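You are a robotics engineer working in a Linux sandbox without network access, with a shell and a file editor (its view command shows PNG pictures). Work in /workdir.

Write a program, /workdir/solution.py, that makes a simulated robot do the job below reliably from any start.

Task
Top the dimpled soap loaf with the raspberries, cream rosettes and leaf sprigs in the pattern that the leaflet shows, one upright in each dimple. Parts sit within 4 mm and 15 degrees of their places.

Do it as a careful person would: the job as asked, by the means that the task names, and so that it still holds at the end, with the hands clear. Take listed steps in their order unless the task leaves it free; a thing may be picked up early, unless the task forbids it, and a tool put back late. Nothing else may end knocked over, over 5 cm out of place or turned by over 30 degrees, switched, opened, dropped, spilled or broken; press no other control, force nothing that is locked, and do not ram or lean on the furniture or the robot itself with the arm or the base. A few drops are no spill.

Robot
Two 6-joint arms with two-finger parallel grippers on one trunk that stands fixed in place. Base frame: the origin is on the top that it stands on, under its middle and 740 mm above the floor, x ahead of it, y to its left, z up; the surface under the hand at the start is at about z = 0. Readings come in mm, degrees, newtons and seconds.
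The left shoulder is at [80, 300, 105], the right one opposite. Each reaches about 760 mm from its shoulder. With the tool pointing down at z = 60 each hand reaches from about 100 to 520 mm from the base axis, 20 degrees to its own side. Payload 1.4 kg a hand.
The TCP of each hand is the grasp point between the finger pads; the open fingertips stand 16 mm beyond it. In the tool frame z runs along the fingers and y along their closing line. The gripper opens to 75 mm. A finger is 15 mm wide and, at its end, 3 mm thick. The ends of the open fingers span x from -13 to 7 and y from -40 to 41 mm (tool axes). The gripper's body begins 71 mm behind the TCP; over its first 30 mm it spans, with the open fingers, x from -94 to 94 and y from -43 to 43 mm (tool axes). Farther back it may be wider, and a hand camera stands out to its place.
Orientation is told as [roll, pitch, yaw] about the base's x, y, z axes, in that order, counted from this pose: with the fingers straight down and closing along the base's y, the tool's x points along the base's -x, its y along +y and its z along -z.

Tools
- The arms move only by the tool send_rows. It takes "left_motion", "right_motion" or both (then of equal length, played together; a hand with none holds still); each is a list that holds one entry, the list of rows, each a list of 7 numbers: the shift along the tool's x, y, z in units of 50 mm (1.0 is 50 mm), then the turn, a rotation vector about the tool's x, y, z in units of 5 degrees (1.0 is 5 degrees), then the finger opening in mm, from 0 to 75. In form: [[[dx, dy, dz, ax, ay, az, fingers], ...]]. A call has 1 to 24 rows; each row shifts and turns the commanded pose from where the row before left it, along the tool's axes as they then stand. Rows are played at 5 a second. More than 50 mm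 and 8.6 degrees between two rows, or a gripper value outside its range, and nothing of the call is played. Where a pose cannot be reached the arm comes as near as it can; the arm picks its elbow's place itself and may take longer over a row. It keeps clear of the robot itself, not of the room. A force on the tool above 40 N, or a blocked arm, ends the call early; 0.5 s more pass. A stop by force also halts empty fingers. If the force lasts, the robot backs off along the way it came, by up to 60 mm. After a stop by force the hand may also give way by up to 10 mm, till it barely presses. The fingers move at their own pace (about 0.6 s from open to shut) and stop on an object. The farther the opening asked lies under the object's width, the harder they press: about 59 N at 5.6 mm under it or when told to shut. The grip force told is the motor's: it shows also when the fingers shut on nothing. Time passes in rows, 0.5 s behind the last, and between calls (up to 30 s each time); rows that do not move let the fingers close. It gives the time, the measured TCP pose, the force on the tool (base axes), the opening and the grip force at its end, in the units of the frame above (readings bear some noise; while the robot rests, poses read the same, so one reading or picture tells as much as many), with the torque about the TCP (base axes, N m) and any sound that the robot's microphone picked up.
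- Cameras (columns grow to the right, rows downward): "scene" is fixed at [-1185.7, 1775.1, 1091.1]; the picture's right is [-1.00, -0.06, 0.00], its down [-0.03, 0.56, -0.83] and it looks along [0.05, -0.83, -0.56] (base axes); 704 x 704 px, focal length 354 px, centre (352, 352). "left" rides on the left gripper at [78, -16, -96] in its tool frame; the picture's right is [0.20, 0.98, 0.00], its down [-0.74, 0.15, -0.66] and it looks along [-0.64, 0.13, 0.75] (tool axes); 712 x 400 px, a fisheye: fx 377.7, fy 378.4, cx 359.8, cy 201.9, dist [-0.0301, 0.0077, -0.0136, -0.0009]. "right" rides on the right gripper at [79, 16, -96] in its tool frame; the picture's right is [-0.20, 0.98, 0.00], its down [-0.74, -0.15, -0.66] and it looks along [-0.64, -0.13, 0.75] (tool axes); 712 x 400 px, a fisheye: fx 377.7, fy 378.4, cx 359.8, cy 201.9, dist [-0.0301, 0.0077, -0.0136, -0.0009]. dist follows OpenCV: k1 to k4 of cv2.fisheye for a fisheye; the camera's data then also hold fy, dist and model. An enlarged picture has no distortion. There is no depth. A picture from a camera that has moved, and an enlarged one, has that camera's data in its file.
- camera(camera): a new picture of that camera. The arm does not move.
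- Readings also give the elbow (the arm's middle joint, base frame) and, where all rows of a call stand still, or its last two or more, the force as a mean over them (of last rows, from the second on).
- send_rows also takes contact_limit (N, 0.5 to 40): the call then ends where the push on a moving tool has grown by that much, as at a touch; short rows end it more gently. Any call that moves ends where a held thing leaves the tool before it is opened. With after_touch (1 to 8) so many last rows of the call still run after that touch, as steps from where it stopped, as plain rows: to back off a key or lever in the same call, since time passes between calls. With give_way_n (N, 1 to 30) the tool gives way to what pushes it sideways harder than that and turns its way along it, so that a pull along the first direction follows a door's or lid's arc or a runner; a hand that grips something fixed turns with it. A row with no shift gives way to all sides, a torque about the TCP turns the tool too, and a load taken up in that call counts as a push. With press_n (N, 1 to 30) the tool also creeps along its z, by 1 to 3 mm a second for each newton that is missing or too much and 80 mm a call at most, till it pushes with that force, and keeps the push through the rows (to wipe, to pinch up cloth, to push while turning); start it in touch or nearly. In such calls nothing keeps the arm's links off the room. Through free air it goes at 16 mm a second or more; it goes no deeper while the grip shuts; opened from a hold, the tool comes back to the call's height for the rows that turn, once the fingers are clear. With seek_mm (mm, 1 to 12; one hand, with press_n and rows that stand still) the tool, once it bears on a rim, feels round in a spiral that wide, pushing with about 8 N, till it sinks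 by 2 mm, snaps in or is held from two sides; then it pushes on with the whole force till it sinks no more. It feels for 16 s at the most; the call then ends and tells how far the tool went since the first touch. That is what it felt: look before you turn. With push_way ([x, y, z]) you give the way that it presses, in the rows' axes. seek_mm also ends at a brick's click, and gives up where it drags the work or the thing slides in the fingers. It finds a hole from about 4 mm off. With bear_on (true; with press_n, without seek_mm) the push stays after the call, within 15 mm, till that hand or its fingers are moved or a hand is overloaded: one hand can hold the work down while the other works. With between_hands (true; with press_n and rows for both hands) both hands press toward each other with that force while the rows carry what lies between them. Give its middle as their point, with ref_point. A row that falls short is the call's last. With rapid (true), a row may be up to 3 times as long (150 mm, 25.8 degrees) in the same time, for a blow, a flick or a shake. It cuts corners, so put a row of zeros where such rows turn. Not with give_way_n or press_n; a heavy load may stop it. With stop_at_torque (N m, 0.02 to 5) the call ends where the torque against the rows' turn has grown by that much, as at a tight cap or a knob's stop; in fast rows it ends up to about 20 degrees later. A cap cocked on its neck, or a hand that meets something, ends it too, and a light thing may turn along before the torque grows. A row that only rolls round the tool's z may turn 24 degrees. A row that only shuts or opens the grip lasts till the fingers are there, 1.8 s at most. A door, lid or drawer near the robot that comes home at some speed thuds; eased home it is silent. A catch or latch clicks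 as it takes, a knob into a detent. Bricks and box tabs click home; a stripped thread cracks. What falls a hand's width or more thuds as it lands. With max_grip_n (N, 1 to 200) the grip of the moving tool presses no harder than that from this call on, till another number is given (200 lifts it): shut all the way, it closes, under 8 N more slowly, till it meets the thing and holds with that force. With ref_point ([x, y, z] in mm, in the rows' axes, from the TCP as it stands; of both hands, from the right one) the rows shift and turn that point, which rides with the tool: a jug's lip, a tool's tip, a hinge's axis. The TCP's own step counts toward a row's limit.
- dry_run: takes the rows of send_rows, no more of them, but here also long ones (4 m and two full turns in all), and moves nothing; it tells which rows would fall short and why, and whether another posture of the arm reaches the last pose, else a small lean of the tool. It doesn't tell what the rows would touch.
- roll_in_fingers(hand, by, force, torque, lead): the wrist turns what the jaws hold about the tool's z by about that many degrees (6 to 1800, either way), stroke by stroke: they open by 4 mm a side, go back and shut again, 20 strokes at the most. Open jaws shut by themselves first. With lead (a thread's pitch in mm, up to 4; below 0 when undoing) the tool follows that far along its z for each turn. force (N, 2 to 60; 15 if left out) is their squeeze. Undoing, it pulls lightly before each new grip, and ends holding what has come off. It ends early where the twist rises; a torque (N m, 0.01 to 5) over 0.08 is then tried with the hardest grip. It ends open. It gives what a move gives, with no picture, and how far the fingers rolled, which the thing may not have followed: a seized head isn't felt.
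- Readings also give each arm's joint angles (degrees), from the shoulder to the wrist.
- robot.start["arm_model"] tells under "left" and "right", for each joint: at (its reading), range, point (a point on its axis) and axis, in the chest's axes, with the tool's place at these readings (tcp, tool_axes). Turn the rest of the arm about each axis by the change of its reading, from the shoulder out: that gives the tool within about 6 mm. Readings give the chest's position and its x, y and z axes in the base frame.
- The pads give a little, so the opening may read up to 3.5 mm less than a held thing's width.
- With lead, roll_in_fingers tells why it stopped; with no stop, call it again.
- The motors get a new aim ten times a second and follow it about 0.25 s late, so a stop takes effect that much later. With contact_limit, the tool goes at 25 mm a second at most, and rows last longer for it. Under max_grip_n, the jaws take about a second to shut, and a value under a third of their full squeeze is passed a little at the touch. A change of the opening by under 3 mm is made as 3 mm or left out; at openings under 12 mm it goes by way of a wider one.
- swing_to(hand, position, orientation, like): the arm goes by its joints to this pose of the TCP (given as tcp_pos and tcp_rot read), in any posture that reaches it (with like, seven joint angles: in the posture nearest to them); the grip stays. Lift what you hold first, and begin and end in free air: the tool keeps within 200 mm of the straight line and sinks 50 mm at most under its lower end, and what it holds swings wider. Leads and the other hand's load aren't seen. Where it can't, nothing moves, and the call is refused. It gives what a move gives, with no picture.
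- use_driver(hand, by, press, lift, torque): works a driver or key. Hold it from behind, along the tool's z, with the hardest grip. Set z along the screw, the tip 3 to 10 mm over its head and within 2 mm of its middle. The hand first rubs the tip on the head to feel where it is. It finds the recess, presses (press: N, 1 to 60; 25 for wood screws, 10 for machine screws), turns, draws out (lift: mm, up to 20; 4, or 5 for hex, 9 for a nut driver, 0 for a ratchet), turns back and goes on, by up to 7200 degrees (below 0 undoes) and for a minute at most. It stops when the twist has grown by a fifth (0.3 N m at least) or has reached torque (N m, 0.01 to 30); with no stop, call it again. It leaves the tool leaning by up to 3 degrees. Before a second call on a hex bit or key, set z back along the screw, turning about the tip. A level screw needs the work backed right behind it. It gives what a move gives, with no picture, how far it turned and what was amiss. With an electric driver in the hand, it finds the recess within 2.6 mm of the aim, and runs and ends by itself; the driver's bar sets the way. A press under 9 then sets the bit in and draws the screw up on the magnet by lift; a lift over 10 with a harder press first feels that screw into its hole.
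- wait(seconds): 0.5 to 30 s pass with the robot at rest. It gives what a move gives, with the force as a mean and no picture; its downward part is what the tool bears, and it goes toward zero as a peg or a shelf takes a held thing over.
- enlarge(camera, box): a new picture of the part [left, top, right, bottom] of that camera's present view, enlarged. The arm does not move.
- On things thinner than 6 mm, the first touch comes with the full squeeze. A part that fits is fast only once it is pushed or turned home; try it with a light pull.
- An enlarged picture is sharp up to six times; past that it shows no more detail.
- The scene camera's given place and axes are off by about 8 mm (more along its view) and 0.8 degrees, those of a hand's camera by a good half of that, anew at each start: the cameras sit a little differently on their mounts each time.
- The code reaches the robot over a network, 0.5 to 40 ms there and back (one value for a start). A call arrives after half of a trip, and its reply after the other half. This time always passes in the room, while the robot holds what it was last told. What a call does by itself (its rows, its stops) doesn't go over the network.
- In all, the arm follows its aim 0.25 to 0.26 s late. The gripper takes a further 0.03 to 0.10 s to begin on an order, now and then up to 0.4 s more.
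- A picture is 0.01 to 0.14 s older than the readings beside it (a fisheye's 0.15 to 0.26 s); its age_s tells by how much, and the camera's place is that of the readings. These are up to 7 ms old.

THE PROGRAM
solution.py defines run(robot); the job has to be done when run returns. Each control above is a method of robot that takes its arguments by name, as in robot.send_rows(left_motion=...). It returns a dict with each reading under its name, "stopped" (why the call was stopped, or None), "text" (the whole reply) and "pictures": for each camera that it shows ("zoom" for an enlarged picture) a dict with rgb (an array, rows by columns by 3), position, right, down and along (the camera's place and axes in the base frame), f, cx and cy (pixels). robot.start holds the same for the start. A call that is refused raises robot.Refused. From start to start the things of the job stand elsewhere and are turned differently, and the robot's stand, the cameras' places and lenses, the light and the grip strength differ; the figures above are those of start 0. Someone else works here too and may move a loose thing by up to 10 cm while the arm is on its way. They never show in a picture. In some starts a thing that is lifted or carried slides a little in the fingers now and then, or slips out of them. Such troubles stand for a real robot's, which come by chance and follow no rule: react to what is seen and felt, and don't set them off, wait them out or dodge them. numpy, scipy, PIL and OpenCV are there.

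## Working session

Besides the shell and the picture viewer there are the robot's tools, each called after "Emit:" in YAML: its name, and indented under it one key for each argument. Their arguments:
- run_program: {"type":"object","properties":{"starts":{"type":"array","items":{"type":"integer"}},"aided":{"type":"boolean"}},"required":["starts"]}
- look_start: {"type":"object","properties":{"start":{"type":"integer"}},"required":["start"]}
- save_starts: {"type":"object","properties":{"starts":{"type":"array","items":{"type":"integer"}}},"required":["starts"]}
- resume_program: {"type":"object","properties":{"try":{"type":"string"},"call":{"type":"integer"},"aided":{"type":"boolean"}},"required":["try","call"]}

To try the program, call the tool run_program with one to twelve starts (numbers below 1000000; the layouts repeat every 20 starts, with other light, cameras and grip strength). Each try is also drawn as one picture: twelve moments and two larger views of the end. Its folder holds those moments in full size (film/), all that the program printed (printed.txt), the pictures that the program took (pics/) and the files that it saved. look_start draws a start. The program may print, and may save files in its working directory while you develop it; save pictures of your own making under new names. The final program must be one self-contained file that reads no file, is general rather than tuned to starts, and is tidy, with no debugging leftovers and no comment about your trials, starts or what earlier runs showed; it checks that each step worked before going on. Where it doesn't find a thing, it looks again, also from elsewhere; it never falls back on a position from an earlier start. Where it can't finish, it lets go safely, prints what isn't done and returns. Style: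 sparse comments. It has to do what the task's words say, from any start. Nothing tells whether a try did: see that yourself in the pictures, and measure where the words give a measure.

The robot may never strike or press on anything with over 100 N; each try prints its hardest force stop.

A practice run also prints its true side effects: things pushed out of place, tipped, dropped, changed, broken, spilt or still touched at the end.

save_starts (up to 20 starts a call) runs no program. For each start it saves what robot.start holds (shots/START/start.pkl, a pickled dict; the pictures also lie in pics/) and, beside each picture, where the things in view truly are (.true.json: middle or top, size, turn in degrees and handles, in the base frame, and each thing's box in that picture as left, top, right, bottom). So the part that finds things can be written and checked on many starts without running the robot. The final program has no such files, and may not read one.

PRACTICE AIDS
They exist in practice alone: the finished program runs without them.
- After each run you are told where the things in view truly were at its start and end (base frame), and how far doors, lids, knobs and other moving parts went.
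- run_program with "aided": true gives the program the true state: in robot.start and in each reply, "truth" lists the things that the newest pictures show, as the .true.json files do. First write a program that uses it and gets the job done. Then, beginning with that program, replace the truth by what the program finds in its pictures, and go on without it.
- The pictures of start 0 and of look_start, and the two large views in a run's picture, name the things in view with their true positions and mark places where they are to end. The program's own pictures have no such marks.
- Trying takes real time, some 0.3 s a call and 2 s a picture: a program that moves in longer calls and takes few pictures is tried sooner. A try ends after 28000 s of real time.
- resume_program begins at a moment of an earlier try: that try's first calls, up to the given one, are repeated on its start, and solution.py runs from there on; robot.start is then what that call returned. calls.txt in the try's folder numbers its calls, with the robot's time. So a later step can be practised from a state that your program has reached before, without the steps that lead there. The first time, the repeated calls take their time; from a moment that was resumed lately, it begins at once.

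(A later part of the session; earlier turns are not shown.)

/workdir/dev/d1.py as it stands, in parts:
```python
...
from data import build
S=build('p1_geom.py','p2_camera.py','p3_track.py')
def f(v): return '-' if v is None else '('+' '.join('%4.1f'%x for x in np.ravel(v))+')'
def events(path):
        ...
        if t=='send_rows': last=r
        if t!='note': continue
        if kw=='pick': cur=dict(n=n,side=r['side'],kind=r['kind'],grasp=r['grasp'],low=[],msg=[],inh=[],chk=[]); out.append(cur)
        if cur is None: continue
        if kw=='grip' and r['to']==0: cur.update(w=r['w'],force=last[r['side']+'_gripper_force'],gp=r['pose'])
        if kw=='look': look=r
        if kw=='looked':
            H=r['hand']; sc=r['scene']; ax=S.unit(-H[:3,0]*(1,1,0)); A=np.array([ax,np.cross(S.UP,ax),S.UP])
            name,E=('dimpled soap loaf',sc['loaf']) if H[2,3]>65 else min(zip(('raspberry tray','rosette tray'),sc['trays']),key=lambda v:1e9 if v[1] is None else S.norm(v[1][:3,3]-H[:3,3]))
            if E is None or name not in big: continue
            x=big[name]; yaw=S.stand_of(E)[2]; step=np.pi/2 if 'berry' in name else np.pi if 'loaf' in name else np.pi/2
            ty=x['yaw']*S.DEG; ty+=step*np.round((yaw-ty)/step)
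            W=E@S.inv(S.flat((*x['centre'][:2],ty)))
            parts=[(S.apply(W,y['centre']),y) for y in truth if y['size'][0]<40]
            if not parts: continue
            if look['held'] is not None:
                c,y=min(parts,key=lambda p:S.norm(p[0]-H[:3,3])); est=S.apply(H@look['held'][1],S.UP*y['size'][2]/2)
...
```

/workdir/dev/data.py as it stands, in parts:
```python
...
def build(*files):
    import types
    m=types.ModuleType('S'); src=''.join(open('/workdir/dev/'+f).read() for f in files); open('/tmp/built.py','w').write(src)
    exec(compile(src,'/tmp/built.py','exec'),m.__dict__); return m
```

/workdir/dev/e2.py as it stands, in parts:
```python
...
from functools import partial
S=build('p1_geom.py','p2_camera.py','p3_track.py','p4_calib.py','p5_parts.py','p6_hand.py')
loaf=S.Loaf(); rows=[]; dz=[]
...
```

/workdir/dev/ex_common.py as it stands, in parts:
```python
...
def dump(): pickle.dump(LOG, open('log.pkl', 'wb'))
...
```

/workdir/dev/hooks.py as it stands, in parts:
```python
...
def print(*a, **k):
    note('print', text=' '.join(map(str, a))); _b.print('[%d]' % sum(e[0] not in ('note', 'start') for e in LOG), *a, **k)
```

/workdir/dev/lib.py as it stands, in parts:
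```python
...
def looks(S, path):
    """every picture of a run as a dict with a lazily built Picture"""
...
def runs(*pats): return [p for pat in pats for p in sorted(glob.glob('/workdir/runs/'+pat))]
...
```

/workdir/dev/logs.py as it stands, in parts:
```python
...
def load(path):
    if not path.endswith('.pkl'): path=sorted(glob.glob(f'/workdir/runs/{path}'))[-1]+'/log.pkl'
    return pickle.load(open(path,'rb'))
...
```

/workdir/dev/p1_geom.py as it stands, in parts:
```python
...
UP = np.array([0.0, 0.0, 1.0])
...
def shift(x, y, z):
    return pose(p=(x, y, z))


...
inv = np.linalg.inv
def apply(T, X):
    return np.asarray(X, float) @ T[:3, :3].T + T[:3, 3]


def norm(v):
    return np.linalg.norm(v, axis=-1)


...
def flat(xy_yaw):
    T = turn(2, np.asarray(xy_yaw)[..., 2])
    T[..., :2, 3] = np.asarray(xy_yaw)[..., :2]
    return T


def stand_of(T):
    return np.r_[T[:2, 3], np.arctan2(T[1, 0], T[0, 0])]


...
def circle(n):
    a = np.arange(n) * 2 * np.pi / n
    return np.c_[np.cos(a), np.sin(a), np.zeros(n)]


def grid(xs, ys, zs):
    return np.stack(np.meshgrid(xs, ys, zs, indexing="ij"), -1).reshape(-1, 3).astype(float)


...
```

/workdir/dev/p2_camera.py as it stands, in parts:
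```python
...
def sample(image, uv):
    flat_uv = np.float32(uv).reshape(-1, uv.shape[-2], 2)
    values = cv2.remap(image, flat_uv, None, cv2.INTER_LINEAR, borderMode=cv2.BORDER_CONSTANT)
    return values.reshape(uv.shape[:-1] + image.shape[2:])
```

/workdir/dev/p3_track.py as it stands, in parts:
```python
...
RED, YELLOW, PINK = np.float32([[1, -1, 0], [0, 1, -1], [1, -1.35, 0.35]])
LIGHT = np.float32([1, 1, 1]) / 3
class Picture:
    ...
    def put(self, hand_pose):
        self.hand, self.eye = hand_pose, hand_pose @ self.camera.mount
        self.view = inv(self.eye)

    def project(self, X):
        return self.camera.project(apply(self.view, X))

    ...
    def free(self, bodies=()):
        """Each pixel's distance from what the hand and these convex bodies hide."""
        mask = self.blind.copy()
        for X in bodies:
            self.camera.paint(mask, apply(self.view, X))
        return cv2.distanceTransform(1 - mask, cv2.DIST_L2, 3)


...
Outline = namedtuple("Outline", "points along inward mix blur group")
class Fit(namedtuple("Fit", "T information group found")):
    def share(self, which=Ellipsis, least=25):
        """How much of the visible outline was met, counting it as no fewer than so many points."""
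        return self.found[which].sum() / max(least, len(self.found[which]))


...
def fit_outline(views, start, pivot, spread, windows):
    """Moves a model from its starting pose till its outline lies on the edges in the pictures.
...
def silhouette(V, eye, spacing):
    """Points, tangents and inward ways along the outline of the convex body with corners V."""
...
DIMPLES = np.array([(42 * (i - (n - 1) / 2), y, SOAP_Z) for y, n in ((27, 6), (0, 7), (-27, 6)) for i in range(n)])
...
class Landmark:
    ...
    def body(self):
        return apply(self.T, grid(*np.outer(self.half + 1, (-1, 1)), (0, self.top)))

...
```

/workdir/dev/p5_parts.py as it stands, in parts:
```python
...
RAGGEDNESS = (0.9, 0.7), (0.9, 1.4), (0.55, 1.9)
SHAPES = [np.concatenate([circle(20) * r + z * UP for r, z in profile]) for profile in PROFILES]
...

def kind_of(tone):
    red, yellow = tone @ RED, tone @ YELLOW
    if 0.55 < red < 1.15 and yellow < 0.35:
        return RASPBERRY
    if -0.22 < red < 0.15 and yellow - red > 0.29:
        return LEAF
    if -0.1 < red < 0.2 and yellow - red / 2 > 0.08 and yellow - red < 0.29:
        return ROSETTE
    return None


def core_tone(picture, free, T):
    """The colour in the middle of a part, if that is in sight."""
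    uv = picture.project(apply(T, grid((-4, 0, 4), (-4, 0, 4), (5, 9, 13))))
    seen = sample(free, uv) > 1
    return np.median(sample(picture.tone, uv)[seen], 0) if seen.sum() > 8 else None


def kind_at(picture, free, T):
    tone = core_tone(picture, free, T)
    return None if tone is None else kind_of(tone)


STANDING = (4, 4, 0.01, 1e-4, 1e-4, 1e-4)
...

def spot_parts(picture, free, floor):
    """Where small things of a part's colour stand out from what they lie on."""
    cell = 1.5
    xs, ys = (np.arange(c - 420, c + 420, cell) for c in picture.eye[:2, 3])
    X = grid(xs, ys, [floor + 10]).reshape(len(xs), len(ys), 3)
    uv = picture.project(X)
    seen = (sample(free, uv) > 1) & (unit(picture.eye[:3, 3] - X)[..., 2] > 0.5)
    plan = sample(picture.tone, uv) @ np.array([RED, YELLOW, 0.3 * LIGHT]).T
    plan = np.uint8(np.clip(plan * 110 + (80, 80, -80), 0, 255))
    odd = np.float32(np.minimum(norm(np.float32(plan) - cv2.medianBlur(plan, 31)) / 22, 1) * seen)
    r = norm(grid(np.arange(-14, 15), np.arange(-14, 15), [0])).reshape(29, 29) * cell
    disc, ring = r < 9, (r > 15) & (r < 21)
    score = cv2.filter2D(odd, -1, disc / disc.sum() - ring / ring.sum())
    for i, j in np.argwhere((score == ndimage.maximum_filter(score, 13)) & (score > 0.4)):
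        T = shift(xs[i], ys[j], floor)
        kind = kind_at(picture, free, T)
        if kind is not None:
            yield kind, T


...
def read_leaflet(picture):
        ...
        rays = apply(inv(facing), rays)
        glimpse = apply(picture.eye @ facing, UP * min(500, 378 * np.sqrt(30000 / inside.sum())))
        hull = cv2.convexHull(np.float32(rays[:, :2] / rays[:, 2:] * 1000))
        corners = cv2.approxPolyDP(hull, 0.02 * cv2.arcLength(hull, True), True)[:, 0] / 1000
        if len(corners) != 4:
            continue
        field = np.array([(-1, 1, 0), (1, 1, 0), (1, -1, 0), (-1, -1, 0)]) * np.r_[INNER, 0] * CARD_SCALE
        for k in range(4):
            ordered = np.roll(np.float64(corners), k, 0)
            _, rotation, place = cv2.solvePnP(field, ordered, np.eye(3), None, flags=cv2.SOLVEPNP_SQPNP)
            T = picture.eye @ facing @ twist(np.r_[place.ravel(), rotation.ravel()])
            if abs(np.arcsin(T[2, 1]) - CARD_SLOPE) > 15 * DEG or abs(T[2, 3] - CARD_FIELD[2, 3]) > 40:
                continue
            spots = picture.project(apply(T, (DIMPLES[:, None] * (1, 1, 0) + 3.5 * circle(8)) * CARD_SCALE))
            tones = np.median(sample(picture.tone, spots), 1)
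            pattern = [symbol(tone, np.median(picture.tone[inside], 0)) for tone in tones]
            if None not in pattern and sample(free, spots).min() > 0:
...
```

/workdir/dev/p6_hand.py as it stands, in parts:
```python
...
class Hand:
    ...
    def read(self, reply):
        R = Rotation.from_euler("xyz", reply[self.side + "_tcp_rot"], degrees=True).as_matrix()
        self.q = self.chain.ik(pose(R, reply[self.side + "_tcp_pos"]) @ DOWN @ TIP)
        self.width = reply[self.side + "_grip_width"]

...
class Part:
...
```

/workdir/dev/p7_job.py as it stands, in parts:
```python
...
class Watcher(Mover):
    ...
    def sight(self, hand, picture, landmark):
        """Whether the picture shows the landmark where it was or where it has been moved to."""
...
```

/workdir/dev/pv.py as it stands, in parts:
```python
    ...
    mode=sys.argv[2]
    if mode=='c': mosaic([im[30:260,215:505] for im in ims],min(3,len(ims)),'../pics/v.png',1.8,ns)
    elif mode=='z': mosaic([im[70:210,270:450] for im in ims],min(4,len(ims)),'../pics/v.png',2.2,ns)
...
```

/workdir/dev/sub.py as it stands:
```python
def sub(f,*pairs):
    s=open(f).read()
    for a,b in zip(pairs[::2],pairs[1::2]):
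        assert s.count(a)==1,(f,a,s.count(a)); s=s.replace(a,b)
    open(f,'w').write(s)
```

View /workdir/pics/v.png

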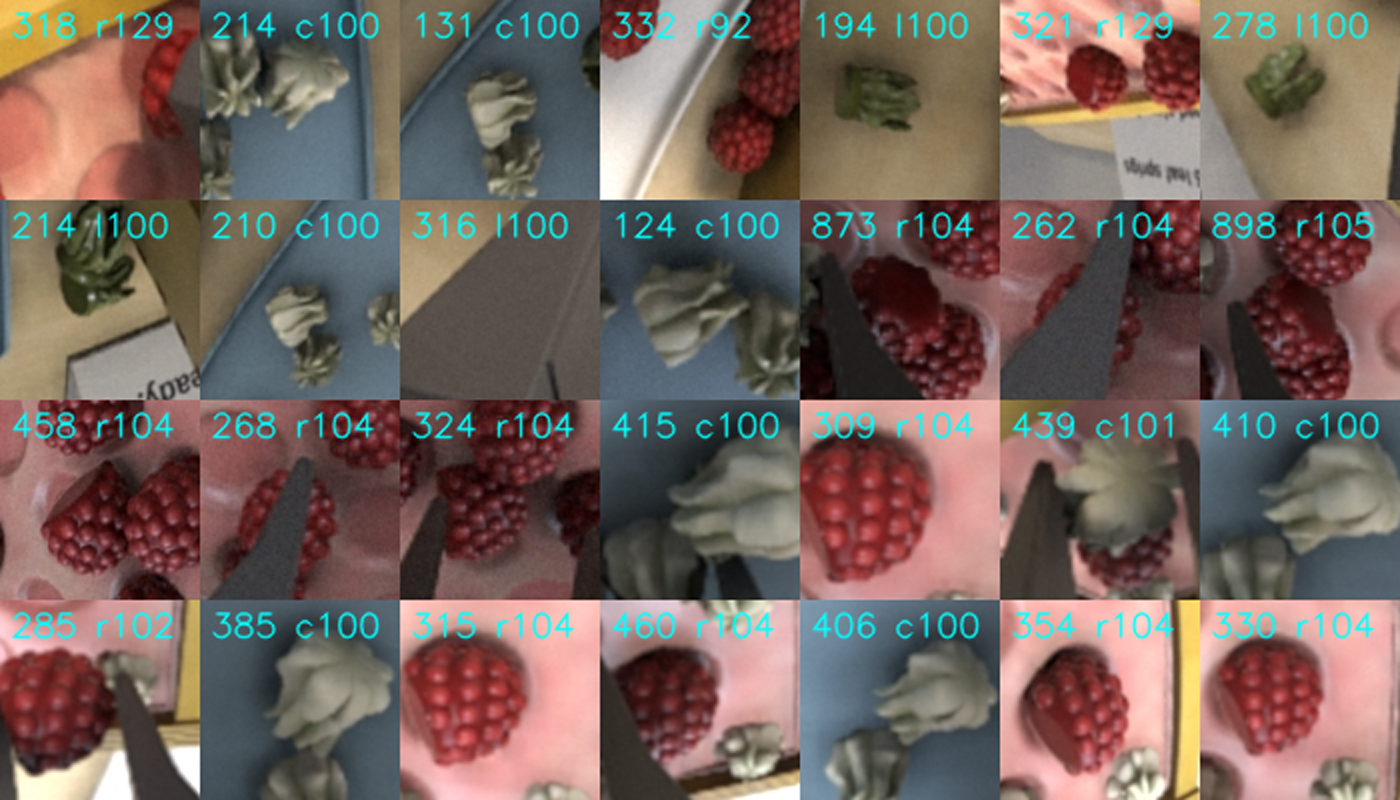

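```bash
cd /workdir/dev && cat > insp.py <<'E'
"""inspection pictures of runs, with the true state of each seated part"""
from lib import *
import d1
def inspections(S,pat):
    for path in runs(pat):
        D=[d for d in looks(S,path) if 'inspect' in d['where']]
        if not D: continue
        P=[]
        for d in D:
            r=[r for k,r in d['after'] if k=='looked'][0]
            if 'loaf' in r['shows']:
                p=d['pic'](); p.put(S.inv(r['scene']['loaf'])@r['hand']); p.rgb=d['rgb']; p.n=d['n']; P.append(p)
        sc=r['scene']; x=D[-1]['known']['dimpled soap loaf']; yaw=S.stand_of(sc['loaf'])[2]; ty=x['yaw']*S.DEG; ty+=np.pi*np.round((yaw-ty)/np.pi)
        W=S.inv(S.flat((*x['centre'][:2],ty))); truth={}
        for d in D:
            for y in d['truth']:
                if y['size'][0]<40:
                    c=S.apply(W,y['centre']); i=int(np.argmin(S.norm(S.DIMPLES-c))); truth[i]=((c-S.DIMPLES[i])[:2],y['centre'][2],y['tilt'])
        yield path[-11:],P,sc['pattern'],truth
E
cat > x.py <<'E'
from insp import *
import matplotlib
E
python x.py 2>&1 | tail -1; cat > x.py <<'E'
from insp import *
S=build('p1_geom.py','p2_camera.py','p3_track.py','p4_calib.py','p5_parts.py','p6_hand.py')
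img=np.full((800,1000,3),255,np.uint8); cols=[(0,0,255),(255,0,0),(0,160,0),(200,0,200)]
def dot(t,k): cv2.circle(img,(int(300+(t@S.RED)*500),int(650-(t@S.YELLOW)*600)),2,cols[k],-1)
for name,P,pattern,truth in inspections(S,'013*'):
    print(name,len(P),len(truth),{i:t[2] for i,t in truth.items() if t[2]>2})
    parts=[S.Part(k,S.shift(*S.DIMPLES[i]-4*S.UP)) for i,k in enumerate(pattern)]
    for p in P:
        eye=p.eye[:3,3]; free=p.free([q.body() for q in parts])
        for q in parts:
            if S.norm(q.middle-eye)>260: continue
            t=S.core_tone(p,p.free([o.body() for o in parts if 15<S.norm(o.middle-q.middle)<70 and S.norm(o.middle-eye)<S.norm(q.middle-eye)]),q.T)
            if t is not None: dot(t,q.kind)
        uv=p.project(S.grid(np.arange(-140,141,20),(-14,14),[77])); ok=S.sample(free,uv)>1
        for t in S.sample(p.tone,uv)[ok]: dot(t,3)
for v in np.arange(-0.6,1.41,0.2): cv2.line(img,(int(300+v*500),0),(int(300+v*500),800),(200,200,200)); cv2.putText(img,'%.1f'%v,(int(300+v*500),790),0,0.4,(0,0,0))
for v in np.arange(-0.2,1.01,0.2): cv2.line(img,(0,int(650-v*600)),(1000,int(650-v*600)),(200,200,200)); cv2.putText(img,'%.1f'%v,(0,int(650-v*600)),0,0.4,(0,0,0))
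cv2.imwrite('../pics/v.png',img)
E
python x.py
```

```text
ModuleNotFoundError: No module named 'matplotlib'
013_start11 10 19 {7: 11, 13: 11}
013_start12 10 17 {18: 11, 15: 11}
013_start14 10 15 {18: 12}
013_start15 10 17 {14: 13}
013_start17 9 15 {7: 11}
/013_start2 10 15 {}
/013_start6 9 15 {}
/013_start8 8 16 {}
/013_start9 10 15 {11: 12, 0: 12, 9: 13}
```

View /workdir/pics/v.png

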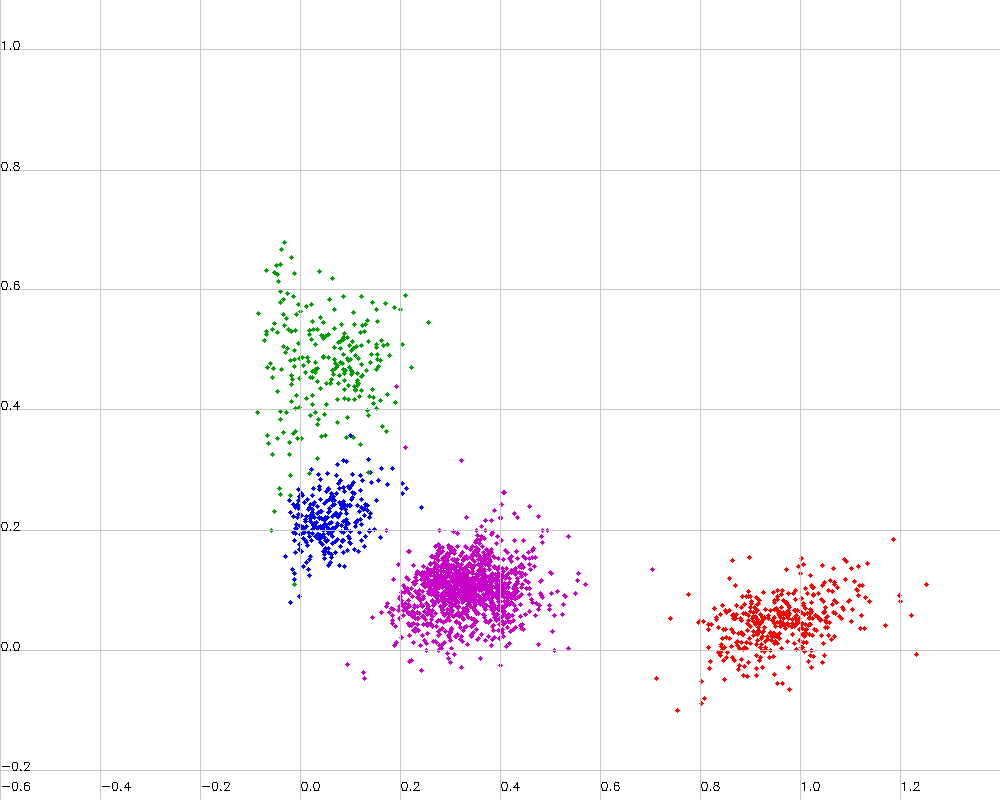

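```bash
cd /workdir/dev && cp p5_parts.py old/p5_013.py && cp p6_hand.py old/p6_013.py && cp p7_job.py old/p7_013.py && cat > x.py <<'E'
from sub import sub
s=open('p5_parts.py').read()
a=s.index('def kind_of(tone):'); b=s.index('def spot_parts(')
s=s[:a]+'''def likeness(tone):
    """How far a colour lies within the range of each kind's."""
    red, yellow = tone @ RED, tone @ YELLOW
    green = yellow - 0.6 * red - 0.275
    return np.array([min(red - 0.6, 1.3 - red, 0.3 - yellow),
                     min(red + 0.1, 0.2 - red, yellow - red / 2 - 0.08, -green),
                     min(red + 0.22, 0.2 - red, green)])


def core_tone(picture, free, T):
    """The colour in the middle of a part, if that is in sight."""
    uv = picture.project(apply(T, grid((-4, 0, 4), (-4, 0, 4), (5, 9, 13))))
    seen = sample(free, uv) > 1
    return np.median(sample(picture.tone, uv)[seen], 0) if seen.sum() > 8 else None


def could_be(kind, tone):
    return tone is not None and likeness(tone)[kind] > -0.06


STANDING = (4, 4, 0.01, 1e-4, 1e-4, 1e-4)


def part_outline(picture, kind, tone, T, window):
    basis = np.array([RED, YELLOW, 0.25 * LIGHT])
    points, along, inward = silhouette(SHAPES[kind], (inv(T) @ picture.eye)[:3, 3], 1.2)
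    behind = sample(picture.tone, picture.project(apply(T, points - (window + 1) * inward)))
    contrast = (tone - behind) @ basis.T
    mix = 2 * contrast / np.maximum(norm(contrast), 0.2)[:, None] ** 2 @ basis
    stray = np.interp(-inward[:, 2:], (-0.3, 0.3), RAGGEDNESS[kind]) ** (2.5 / window)
    return Outline(points, along, inward * stray, mix, np.zeros(len(points)), np.zeros(len(points), int))


def fit_part(views, kind, guess, spread=STANDING, windows=(5, 4, 3, 2.5, 2.5)):
    """A part's outline fitted near a guess in these (picture, free) views, or None if none shows its colour there."""
    tones = [core_tone(*view, guess) for view in views]
    views = [(picture, free, partial(part_outline, picture, kind, tone))
             for (picture, free), tone in zip(views, tones) if could_be(kind, tone)]
    if views:
        return fit_outline(views, guess, shift(*apply(guess, 9 * UP)), np.array(spread), windows)
    return None


'''+s[b:]
s=s.replace('''        kind = kind_at(picture, free, T)
        if kind is not None:
            yield kind, T
''','''        tone = core_tone(picture, free, T)
        if tone is not None and likeness(tone).max() > 0:
            yield int(likeness(tone).argmax()), T
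''')
open('p5_parts.py','w').write(s)
E
python x.py; cat > f1.py <<'E'
from insp import *
import time,pickle
S=build('p1_geom.py','p2_camera.py','p3_track.py','p4_calib.py','p5_parts.py','p6_hand.py')
rows=[]
for name,P,pattern,truth in inspections(S,'013*'):
    parts=[S.Part(k,S.shift(*S.DIMPLES[i]-4*S.UP)) for i,k in enumerate(pattern)]
    t0=time.time()
    for i,q in enumerate(parts):
        V=[]
        for p in P:
            eye=p.eye[:3,3]
            if S.norm(q.middle-eye)<300: V.append((p,p.free([o.body() for o in parts if 15<S.norm(o.middle-q.middle)<70 and S.norm(o.middle-eye)<S.norm(q.middle-eye)])))
        fit=S.fit_part(V,q.kind,q.T,(3,3,2,0.2,0.2,1e-4),(4,3,2.5,2.5,2.5))
        if fit is None: print(name,i,'none'); continue
        d=S.inv(q.T)@fit.T; c=S.apply(d,10*S.UP)-10*S.UP
        rows.append((name,i,q.kind,c,d[:2,2]/S.DEG,fit.share(),len(fit.found),np.sqrt(np.diag(S.inv(fit.information+1e-6*np.eye(6)))),truth.get(i)))
pickle.dump(rows,open('/tmp/f1.pkl','wb'))
for k in range(3):
    R=[r for r in rows if r[2]==k]; G=[r for r in R if not(r[8] and r[8][2]>2)]
    print('RWL'[k],len(G),'z',np.mean([r[3][2] for r in G]).round(2),np.std([r[3][2] for r in G]).round(2),'zmax',np.sort([r[3][2] for r in G])[-4:],'tilt',np.percentile([S.norm(r[4]) for r in G],[50,90,97,100]),'share',np.percentile([r[5] for r in G],[0,5,50])*100,'n',np.percentile([r[6] for r in G],[0,5,50]),'xyerr',np.std([r[3][:2]-r[8][0] for r in G if r[8]],0))
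    for r in R:
        if r[8] and r[8][2]>2 or r[3][2]>1.0 or S.norm(r[4])>8: print('   ',r[0],r[1],r[3],r[4],round(r[5],2),r[6],r[7][:3],r[7][3:5]/S.DEG,r[8])
E
time python f1.py
```

```text
R 71 z 0.81 0.49 zmax [ 1.6  1.7  1.7  2.1] tilt [  7.6  12.1  13.4  15.9] share [ 78.7  83.1  90.1] n [ 163.0  252.5  382.0] xyerr [ 0.6  0.7]
    013_start11 6 [-1.3 -1.6  0.6] [-7.4 -6.4] 0.93 344 [ 0.2  0.2  0.3] [ 3.1  3.6] (array([-0.8, -1.1]), 83.0, 0)
    013_start11 8 [-0.4 -1.5  0.7] [-6.3  5.6] 0.83 431 [ 0.1  0.1  0.2] [ 2.9  2.6] (array([ 0.2, -0.8]), 83.0, 0)
    013_start11 12 [ 0.2 -0.8  0.5] [-1.4 -8.1] 0.86 358 [ 0.2  0.2  0.2] [ 3.0  3.2] (array([-0.5, -0.4]), 83.0, 0)
    013_start11 14 [-1.6  0.6 -0.2] [-12.0  -4.1] 0.96 256 [ 0.2  0.2  0.4] [ 4.0  3.7] (array([-0.4,  1.3]), 83.0, 0)
    013_start11 17 [-0.4 -0.3  0.4] [ 0.5 -8.5] 0.79 483 [ 0.1  0.1  0.2] [ 2.8  3.3] (array([-0.2,  0.2]), 83.0, 0)
    013_start12 1 [ 0.2  0.3  1.4] [-2.1  1.2] 0.95 372 [ 0.2  0.1  0.2] [ 3.0  3.8] (array([ 0.5,  0.8]), 83.0, 0)
    013_start12 4 [-0.2 -0.7  1.7] [-5.3 -8.7] 0.85 317 [ 0.1  0.2  0.2] [ 3.0  3.5] (array([-0.3,  0.3]), 83.0, 0)
    013_start12 6 [-0.1 -0.3  1.1] [  3.1 -10.8] 0.92 299 [ 0.2  0.2  0.3] [ 3.4  3.3] (array([-0.2,  0.4]), 83.0, 0)
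    013_start12 8 [ 0.5 -0.7  1.3] [ 3.2 -3.6] 0.95 485 [ 0.1  0.1  0.2] [ 2.5  2.5] (array([-0.0, -0.2]), 83.0, 0)
    013_start12 10 [-0.3 -1.5  1.4] [-4.2 -4.8] 0.9 474 [ 0.1  0.1  0.2] [ 2.6  2.9] (array([ 0.1, -0.8]), 83.0, 0)
    013_start12 12 [ 0.5 -1.3  0.9] [-2.8 -8.0] 0.95 256 [ 0.2  0.2  0.3] [ 3.4  3.4] (array([ 0.2, -0.4]), 83.0, 0)
    013_start12 14 [-0.9 -0.6  1.2] [ 1.4 -6.9] 0.89 512 [ 0.1  0.2  0.2] [ 3.1  2.7] (array([-0.7, -0.4]), 83.0, 0)
    013_start12 17 [-0.3 -1.3  0.9] [ 1.2 -9.1] 0.84 493 [ 0.1  0.2  0.2] [ 3.1  2.8] (array([-0.5, -0.8]), 83.0, 0)
    013_start14 1 [-1.0  0.2  0.3] [-2.7  8.6] 0.88 430 [ 0.1  0.2  0.2] [ 3.5  2.8] (array([-0.5, -0.2]), 83.0, 0)
    013_start14 4 [ 1.3  0.6  1.4] [ 2.2 -6.2] 0.84 384 [ 0.2  0.2  0.2] [ 3.1  2.8] (array([ 1.2,  0.4]), 83.0, 0)
    013_start14 6 [-0.1 -1.4 -0.1] [-8.4  3.5] 0.99 382 [ 0.2  0.1  0.2] [ 2.8  3.1] (array([ 0.1, -1.9]), 83.0, 0)
    013_start14 8 [ 0.1 -0.9  0.3] [-2.4 11.8] 0.86 467 [ 0.1  0.1  0.2] [ 2.9  2.7] (array([-0.4, -1.6]), 83.0, 0)
    013_start14 10 [ 1.3  0.2  1.6] [ 3.4 -0.5] 0.85 486 [ 0.1  0.2  0.2] [ 3.2  2.9] (array([ 0.2, -0.4]), 83.0, 0)
    013_start14 12 [ 1.5 -0.8  1.2] [ 1.6 -7.6] 0.83 299 [ 0.2  0.2  0.2] [ 3.5  3.3] (array([ 0.7, -0.2]), 83.0, 0)
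    013_start14 14 [-0.4  0.7  0.4] [-15.8  -1.1] 0.88 433 [ 0.1  0.1  0.3] [ 2.5  2.3] (array([-0.1,  0.5]), 83.0, 0)
    013_start14 17 [ 1.0 -0.2  1.5] [ 2.6 -1.1] 0.86 501 [ 0.1  0.2  0.2] [ 3.2  2.7] (array([ 0.5,  0.2]), 83.0, 0)
    013_start15 4 [-0.1 -1.1  1.0] [  0.4 -13.3] 0.9 286 [ 0.2  0.2  0.2] [ 3.6  3.2] (array([ 0.3, -0.5]), 83.0, 0)
    013_start15 14 [-1.2 -1.7  2.1] [12.3 -6.0] 0.82 487 [ 0.1  0.2  0.2] [ 3.0  2.4] (array([-0.8, -1.4]), 85.0, 13)
    013_start15 17 [-0.1 -0.1  0.6] [ 4.2 -8.2] 0.87 424 [ 0.1  0.2  0.2] [ 3.3  2.5] (array([ 0.6,  0.8]), 83.0, 0)
    013_start17 1 [ 0.8  1.3  1.0] [  2.7 -12.2] 0.92 416 [ 0.2  0.2  0.3] [ 2.9  2.8] (array([ 0.4,  0.6]), 83.0, 0)
    013_start17 4 [-0.4  1.4  1.4] [-3.2 -3.4] 0.81 317 [ 0.2  0.2  0.2] [ 3.4  4.0] (array([ 0.1,  0.5]), 83.0, 0)
    013_start17 6 [ 0.8 -0.0  1.7] [  4.0 -11.3] 0.98 286 [ 0.2  0.3  0.4] [ 4.0  3.2] (array([ 1.1, -1.0]), 83.0, 0)
    013_start17 8 [-0.7 -0.2  1.3] [ 0.4 -7.8] 0.95 341 [ 0.2  0.2  0.2] [ 3.4  2.9] (array([-0.2, -1.3]), 83.0, 0)
    013_start17 10 [ 0.2  0.9  1.2] [-2.6 -4.6] 0.86 309 [ 0.2  0.2  0.2] [ 3.4  4.3] (array([-0.0,  0.3]), 83.0, 0)
    013_start17 12 [ 0.4  1.5  1.4] [-0.2 -6.5] 0.9 163 [ 0.2  0.3  0.4] [ 4.5  4.6] (array([-0.1,  0.8]), 83.0, 0)
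    013_start17 14 [-0.7  0.5  1.3] [-4.1 -6.7] 0.92 423 [ 0.1  0.2  0.2] [ 3.1  2.8] (array([ 0.1,  0.5]), 83.0, 0)
    013_start17 17 [ 1.2 -0.4  2.1] [ 4.0 -9.1] 0.9 365 [ 0.1  0.2  0.2] [ 3.1  2.8] (array([ 0.6, -0.8]), 83.0, 0)
    /013_start2 4 [-1.8 -1.0  0.2] [-10.4   1.4] 0.87 314 [ 0.2  0.2  0.2] [ 3.4  3.3] (array([-1.3, -1.4]), 83.0, 0)
    /013_start2 6 [-0.6 -1.5  0.3] [-14.8  -3.2] 0.95 414 [ 0.2  0.1  0.2] [ 2.8  2.8] (array([ 0.5, -2.1]), 83.0, 0)
    /013_start2 14 [ 0.0 -0.2  0.6] [-6.0 -6.4] 0.92 417 [ 0.2  0.1  0.2] [ 2.8  2.7] (array([ 0.4,  0.3]), 83.0, 0)
    /013_start6 1 [-0.3 -0.2  1.1] [-3.9  1.2] 0.92 402 [ 0.2  0.1  0.2] [ 3.0  3.0] (array([ 0.4, -0.4]), 83.0, 0)
    /013_start6 4 [ 1.7  0.0  0.8] [ 6.6  6.7] 0.91 462 [ 0.2  0.1  0.2] [ 2.2  2.6] (array([ 0.8, -1.0]), 83.0, 0)
    /013_start6 6 [ 0.4  0.4  0.9] [-11.1   2.8] 0.95 286 [ 0.2  0.1  0.3] [ 2.9  3.7] (array([ 1.8,  0.1]), 83.0, 0)
    /013_start6 8 [ 1.0  0.0  1.2] [ -5.8 -12.1] 0.85 450 [ 0.1  0.1  0.2] [ 2.6  2.6] (array([ 2.0, -0.0]), 83.0, 0)
    /013_start6 10 [ 0.7  0.0  1.2] [-2.8 -2.8] 0.85 495 [ 0.1  0.1  0.1] [ 2.6  2.6] (array([ 1.2, -0.3]), 83.0, 0)
    /013_start8 1 [-0.0 -0.4  0.9] [-11.0   5.2] 0.99 291 [ 0.3  0.2  0.4] [ 3.0  3.7] (array([ 0.4, -0.4]), 83.0, 0)
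    /013_start8 6 [-0.0  0.1  1.0] [-5.5 -6.4] 0.93 291 [ 0.3  0.2  0.4] [ 3.0  4.0] (array([-0.4,  0.6]), 83.0, 0)
    /013_start8 8 [-0.7  0.7  1.3] [-6.5 -2.5] 0.97 320 [ 0.2  0.1  0.3] [ 2.9  3.2] (array([-1.2,  0.3]), 83.0, 0)
    /013_start8 14 [-0.2 -2.1  1.2] [-3.6 -8.5] 0.96 285 [ 0.2  0.2  0.3] [ 3.5  3.3] (array([-0.3, -1.0]), 83.0, 0)
    /013_start8 17 [-0.7 -1.5  0.5] [-6.9 -6.2] 0.94 258 [ 0.2  0.2  0.3] [ 3.3  4.4] (array([-0.9, -1.8]), 83.0, 0)
    /013_start9 1 [ 0.7  0.2  1.1] [ -2.8 -12.7] 0.89 369 [ 0.2  0.2  0.3] [ 3.1  3.1] (array([ 0.9,  0.2]), 83.0, 0)
    /013_start9 6 [ 0.8 -0.2  0.7] [-8.0 -5.8] 0.98 321 [ 0.2  0.2  0.4] [ 3.3  3.3] (array([ 0.9, -0.6]), 83.0, 0)
    /013_start9 8 [ 1.0  0.5  1.1] [ 5.3 -4.7] 0.94 422 [ 0.1  0.1  0.2] [ 2.3  2.4] (array([ 1.0,  0.4]), 83.0, 0)
W 47 z 0.41 0.49 zmax [ 1.3  1.3  1.3  1.4] tilt [  5.8   8.4   9.4  10.7] share [ 87.2  90.0  94.4] n [ 197.0  274.1  377.0] xyerr [ 0.6  0.7]
    013_start11 7 [-0.7 -0.8  1.4] [ 9.1 -8.2] 0.93 425 [ 0.2  0.2  0.4] [ 2.2  2.2] (array([-1.0, -0.3]), 85.0, 11)
    013_start12 0 [ 0.2  0.3  1.3] [ 6.0 -5.0] 0.96 380 [ 0.2  0.2  0.3] [ 1.9  2.3] (array([ 0.5, -0.4]), 84.0, 0)
    013_start12 3 [ 0.3 -0.2  1.3] [ 9.0 -2.0] 0.95 312 [ 0.2  0.2  0.4] [ 2.5  2.7] (array([-0.4,  0.1]), 84.0, 0)
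    013_start12 11 [ 0.8  0.2  0.7] [ 8.1 -1.1] 0.94 388 [ 0.2  0.2  0.4] [ 2.2  2.7] (array([ 1.1,  0.5]), 84.0, 0)
    013_start12 15 [-0.7 -0.4  2.2] [ 0.9  1.8] 0.9 505 [ 0.2  0.2  0.2] [ 2.1  2.2] (array([-0.7,  0.8]), 85.0, 11)
    013_start12 18 [ 0.5 -1.8  1.3] [-8.4 -3.8] 0.95 290 [ 0.2  0.3  0.5] [ 3.0  2.3] (array([ 0.5,  0.5]), 85.0, 11)
    013_start14 3 [-0.6  1.0  1.1] [-4.4 -1.4] 0.94 404 [ 0.2  0.2  0.2] [ 2.1  2.1] (array([-1.1,  0.1]), 84.0, 0)
    013_start14 11 [-1.2 -1.0  0.4] [-8.6 -0.9] 0.9 420 [ 0.2  0.2  0.3] [ 2.2  2.3] (array([-1.6, -0.6]), 84.0, 0)
    013_start14 18 [ 1.1 -0.7  3.0] [-12.6   6.3] 0.89 353 [ 0.2  0.2  0.3] [ 2.9  2.7] (array([ 0.7, -0.2]), 86.0, 12)
    013_start15 15 [-0.2 -1.9 -0.4] [  2.1 -10.4] 0.92 436 [ 0.1  0.2  0.3] [ 2.2  2.0] (array([ 0.4, -1.9]), 84.0, 0)
    013_start17 7 [-0.4  0.2  1.5] [ 4.1  3.1] 0.94 423 [ 0.2  0.2  0.4] [ 2.3  2.3] (array([ 0.0, -0.6]), 85.0, 11)
    013_start17 11 [ 0.1  0.3  1.0] [-3.2 -3.7] 0.92 334 [ 0.2  0.2  0.4] [ 2.4  3.4] (array([ 0.7, -0.6]), 84.0, 0)
    /013_start6 0 [-0.6  0.9  1.3] [-5.7  2.1] 0.97 333 [ 0.2  0.2  0.3] [ 2.3  2.9] (array([-0.8, -0.1]), 84.0, 0)
    /013_start6 7 [-0.7 -0.4  0.1] [-8.5 -0.2] 0.94 454 [ 0.2  0.1  0.3] [ 1.7  2.5] (array([ 0.1, -0.9]), 84.0, 0)
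    /013_start6 15 [ 0.4  0.7  1.0] [ 0.5 -0.2] 0.94 378 [ 0.2  0.2  0.3] [ 2.2  2.0] (array([ 0.6, -0.3]), 84.0, 0)
    /013_start8 0 [-1.0 -0.4  1.4] [-5.5  2.0] 0.94 356 [ 0.3  0.1  0.5] [ 2.0  2.8] (array([-0.8, -0.1]), 84.0, 0)
    /013_start8 3 [ 0.4  0.6  0.4] [ 7.4  4.0] 0.93 291 [ 0.2  0.2  0.5] [ 2.3  2.8] (array([-0.4, -0.7]), 84.0, 0)
    /013_start9 0 [-0.1 -0.3  1.6] [-1.1  1.2] 0.94 311 [ 0.3  0.2  0.7] [ 2.4  3.2] (array([-0.1, -0.3]), 86.0, 12)
    /013_start9 7 [-0.1  0.4  0.0] [-7.3  5.9] 0.97 377 [ 0.2  0.2  0.4] [ 2.0  2.7] (array([ 0.9, -0.1]), 84.0, 0)
    /013_start9 11 [ 0.5 -0.7  1.4] [-1.2  7.5] 0.92 463 [ 0.2  0.2  0.2] [ 2.1  2.9] (array([ 1.1,  0.0]), 86.0, 12)
L 43 z -0.22 0.58 zmax [ 0.5  0.5  0.9  1.1] tilt [ 2.7  5.7  8.0  9.6] share [ 80.0  86.1  90.9] n [ 234.0  286.9  450.0] xyerr [ 0.7  0.5]
    013_start11 13 [-1.2 -1.2 -0.2] [-5.4 13.6] 0.86 384 [ 0.2  0.1  0.4] [ 1.5  1.9] (array([-0.8, -0.2]), 87.0, 11)
    013_start17 5 [-0.6  0.1  1.1] [-4.0 -3.8] 0.96 234 [ 0.2  0.2  0.3] [ 1.6  2.1] (array([-1.1, -0.0]), 86.0, 0)
    013_start17 13 [-0.2 -1.2 -0.0] [-1.8 -9.5] 0.92 440 [ 0.1  0.2  0.3] [ 2.0  1.4] None
    /013_start8 13 [-0.9 -1.5 -0.2] [-6.4 -5.7] 0.89 403 [ 0.2  0.1  0.4] [ 1.7  2.1] None
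    /013_start9 9 [ 1.1 -1.4  1.0] [-9.7  7.5] 0.93 604 [ 0.1  0.1  0.2] [ 1.2  1.2] (array([ 1.0, -1.0]), 87.0, 13)
real	0m12.021s
user	0m11.923s
sys	0m0.284s
```

```bash
cd /workdir/dev && cat > g0.py <<'E'
"""crops of parts with their true tilt, for the standing/lying test: g0.py OUT PATTERN..."""
from lib import *
import sys,pickle
S=build('p1_geom.py','p2_camera.py','p3_track.py','p4_calib.py','p5_parts.py','p6_hand.py')
KIND={'rasp':0,'crea':1,'leaf':2}; out=[]
for path in runs(*sys.argv[2:]):
    for j,d in enumerate(looks(S,path)):
        r=[r for k,r in d['after'] if k=='looked']
        if not r or not d['truth']: continue
        H=r[0]['hand']; eye=(H@d['mount'])[:3,3]
        things=[y for y in d['truth'] if y['size'][0]<40]
        for y in things:
            c=np.array(y['centre']); 
            if S.norm(c-eye)>300 or (d['held'] is not None and S.norm(c-H[:3,3])<25): continue
            out.append(dict(run=os.path.basename(path),j=j,n=d['n'],kind=KIND[y['name'][:4]],c=c,tilt=y['tilt'],yaw=y['yaw'],H=H,dist=S.norm(c-eye),where=d['where'],shows=r[0].get('shows'),others=[(KIND[o['name'][:4]],o['centre']) for o in things if o is not y]))
pickle.dump(out,open(sys.argv[1],'wb'))
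import collections
print(len(out),collections.Counter((o['run'],o['kind'],tuple(o['c']),o['tilt']) for o in out if o['tilt']>40))
E
python g0.py /tmp/g0.pkl '010*' 012_start7 013_start5 013_start9 013_start12 2>&1 | sed 's/np.float64//g' | tail -5
```

```text
4309 Counter({('012_start7', 0, ((204.0), (-22.0), (85.0)), 104): 54, ('012_start7', 1, ((223.0), (22.0), (85.0)), 75): 30, ('013_start5', 0, ((120.0), (-110.0), (82.0)), 104): 25, ('013_start5', 1, ((315.0), (-241.0), (82.0)), 108): 16, ('012_start7', 0, ((203.0), (-17.0), (85.0)), 104): 13, ('012_start7', 1, ((223.0), (22.0), (85.0)), 74): 13, ('013_start5', 1, ((545.0), (-312.0), (13.0)), 100): 11, ('012_start7', 1, ((223.0), (21.0), (85.0)), 74): 6, ('012_start7', 0, ((196.0), (-18.0), (85.0)), 105): 5, ('013_start5', 0, ((229.0), (115.0), (13.0)), 104): 3, ('012_start7', 0, ((203.0), (-20.0), (85.0)), 104): 1})
```

```bash
cd /workdir/dev && cat > x.py <<'E'
from lib import *
S=build('p1_geom.py','p2_camera.py','p3_track.py','p4_calib.py','p5_parts.py','p6_hand.py')
seen={}
for path in runs('01[0-3]*'):
    L=load(path+'/log.pkl'); sc=[r['scene'] for t,k,r in L if t=='note' and k=='look' and 'scene' in r]
    if sc and sc[-1]['card'] is not None:
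        P=[T[:2,3] for s in sc for k,T in s['loose']]
        far=max(min(S.norm(p-(60,300)),S.norm(p-(60,-300))) for p in P) if P else 0
        seen[int(path.split('start')[1])]=(sc[-1]['card'],[None if t is None else t[:2,3].round() for t in sc[-1]['trays']],far)
for n,(C,t,far) in sorted(seen.items()):
    print(n,C[:2,3].round(),'facing %.0f'%np.degrees(np.arctan2(C[1,1],C[0,1])),'dist %.0f'%(C[:2,3]@C[:2,1]),t,round(far))
E
python x.py | sed 's/array//g'
```

```text
Traceback (most recent call last):
  File "/workdir/dev/x.py", line 9, in <module>
    seen[int(path.split('start')[1])]=(sc[-1]['card'],[None if t is None else t[:2,3].round() for t in sc[-1]['trays']],far)
                                                                                                       ~~~~~~^^^^^^^^^
KeyError: 'trays'
```

```bash
cd /workdir/dev && sed -i "s/sc\[-1\]\['trays'\]/sc[-1].get('trays',[])/; s/for k,T in s\['loose'\]/for k,T,*_ in s['loose']/" x.py; python x.py 2>&1| sed 's/array//g'
```

```text
0 [ 467.0 -112.0] facing 2 dist 462 [] 308
2 [ 350.0  210.0] facing -11 dist 305 [([ 216.0,  386.0]), ([ 227.0, -198.0])] 280
4 [ 475.0   56.0] facing -1 dist 473 [] 305
5 [541.0 -26.0] facing 43 dist 379 [([ 146.0,  115.0]), ([ 564.0, -285.0])] 571
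6 [380.0 -46.0] facing -2 dist 382 [([ 202.0,  290.0]), ([ 237.0, -292.0])] 253
7 [397.0 -29.0] facing -8 dist 397 [([ 224.0,  331.0]), ([ 236.0, -242.0])] 266
8 [ 426.0   12.0] facing -8 dist 421 [([ 258.0,  181.0]), ([ 279.0, -392.0])] 323
9 [ 500.0    9.0] facing -5 dist 497 [([ 327.0,  336.0]), ([ 349.0, -248.0])] 373
10 [ 442.0   63.0] facing -3 dist 438 [] 301
11 [ 444.0   20.0] facing -3 dist 442 [([ 270.0,  275.0]), ([ 290.0, -300.0])] 305
12 [ 478.0 -108.0] facing 2 dist 473 [([ 332.0,  175.0]), ([ 331.0, -405.0])] 372
14 [ 414.0  103.0] facing 4 dist 420 [([ 259.0,  336.0]), ([ 284.0, -243.0])] 313
15 [472.0 -17.0] facing 3 dist 470 [([ 316.0,  235.0]), ([ 339.0, -345.0])] 354
17 [ 466.0   17.0] facing -2 dist 464 [([ 282.0,  282.0]), ([ 286.0, -301.0])] 304
```

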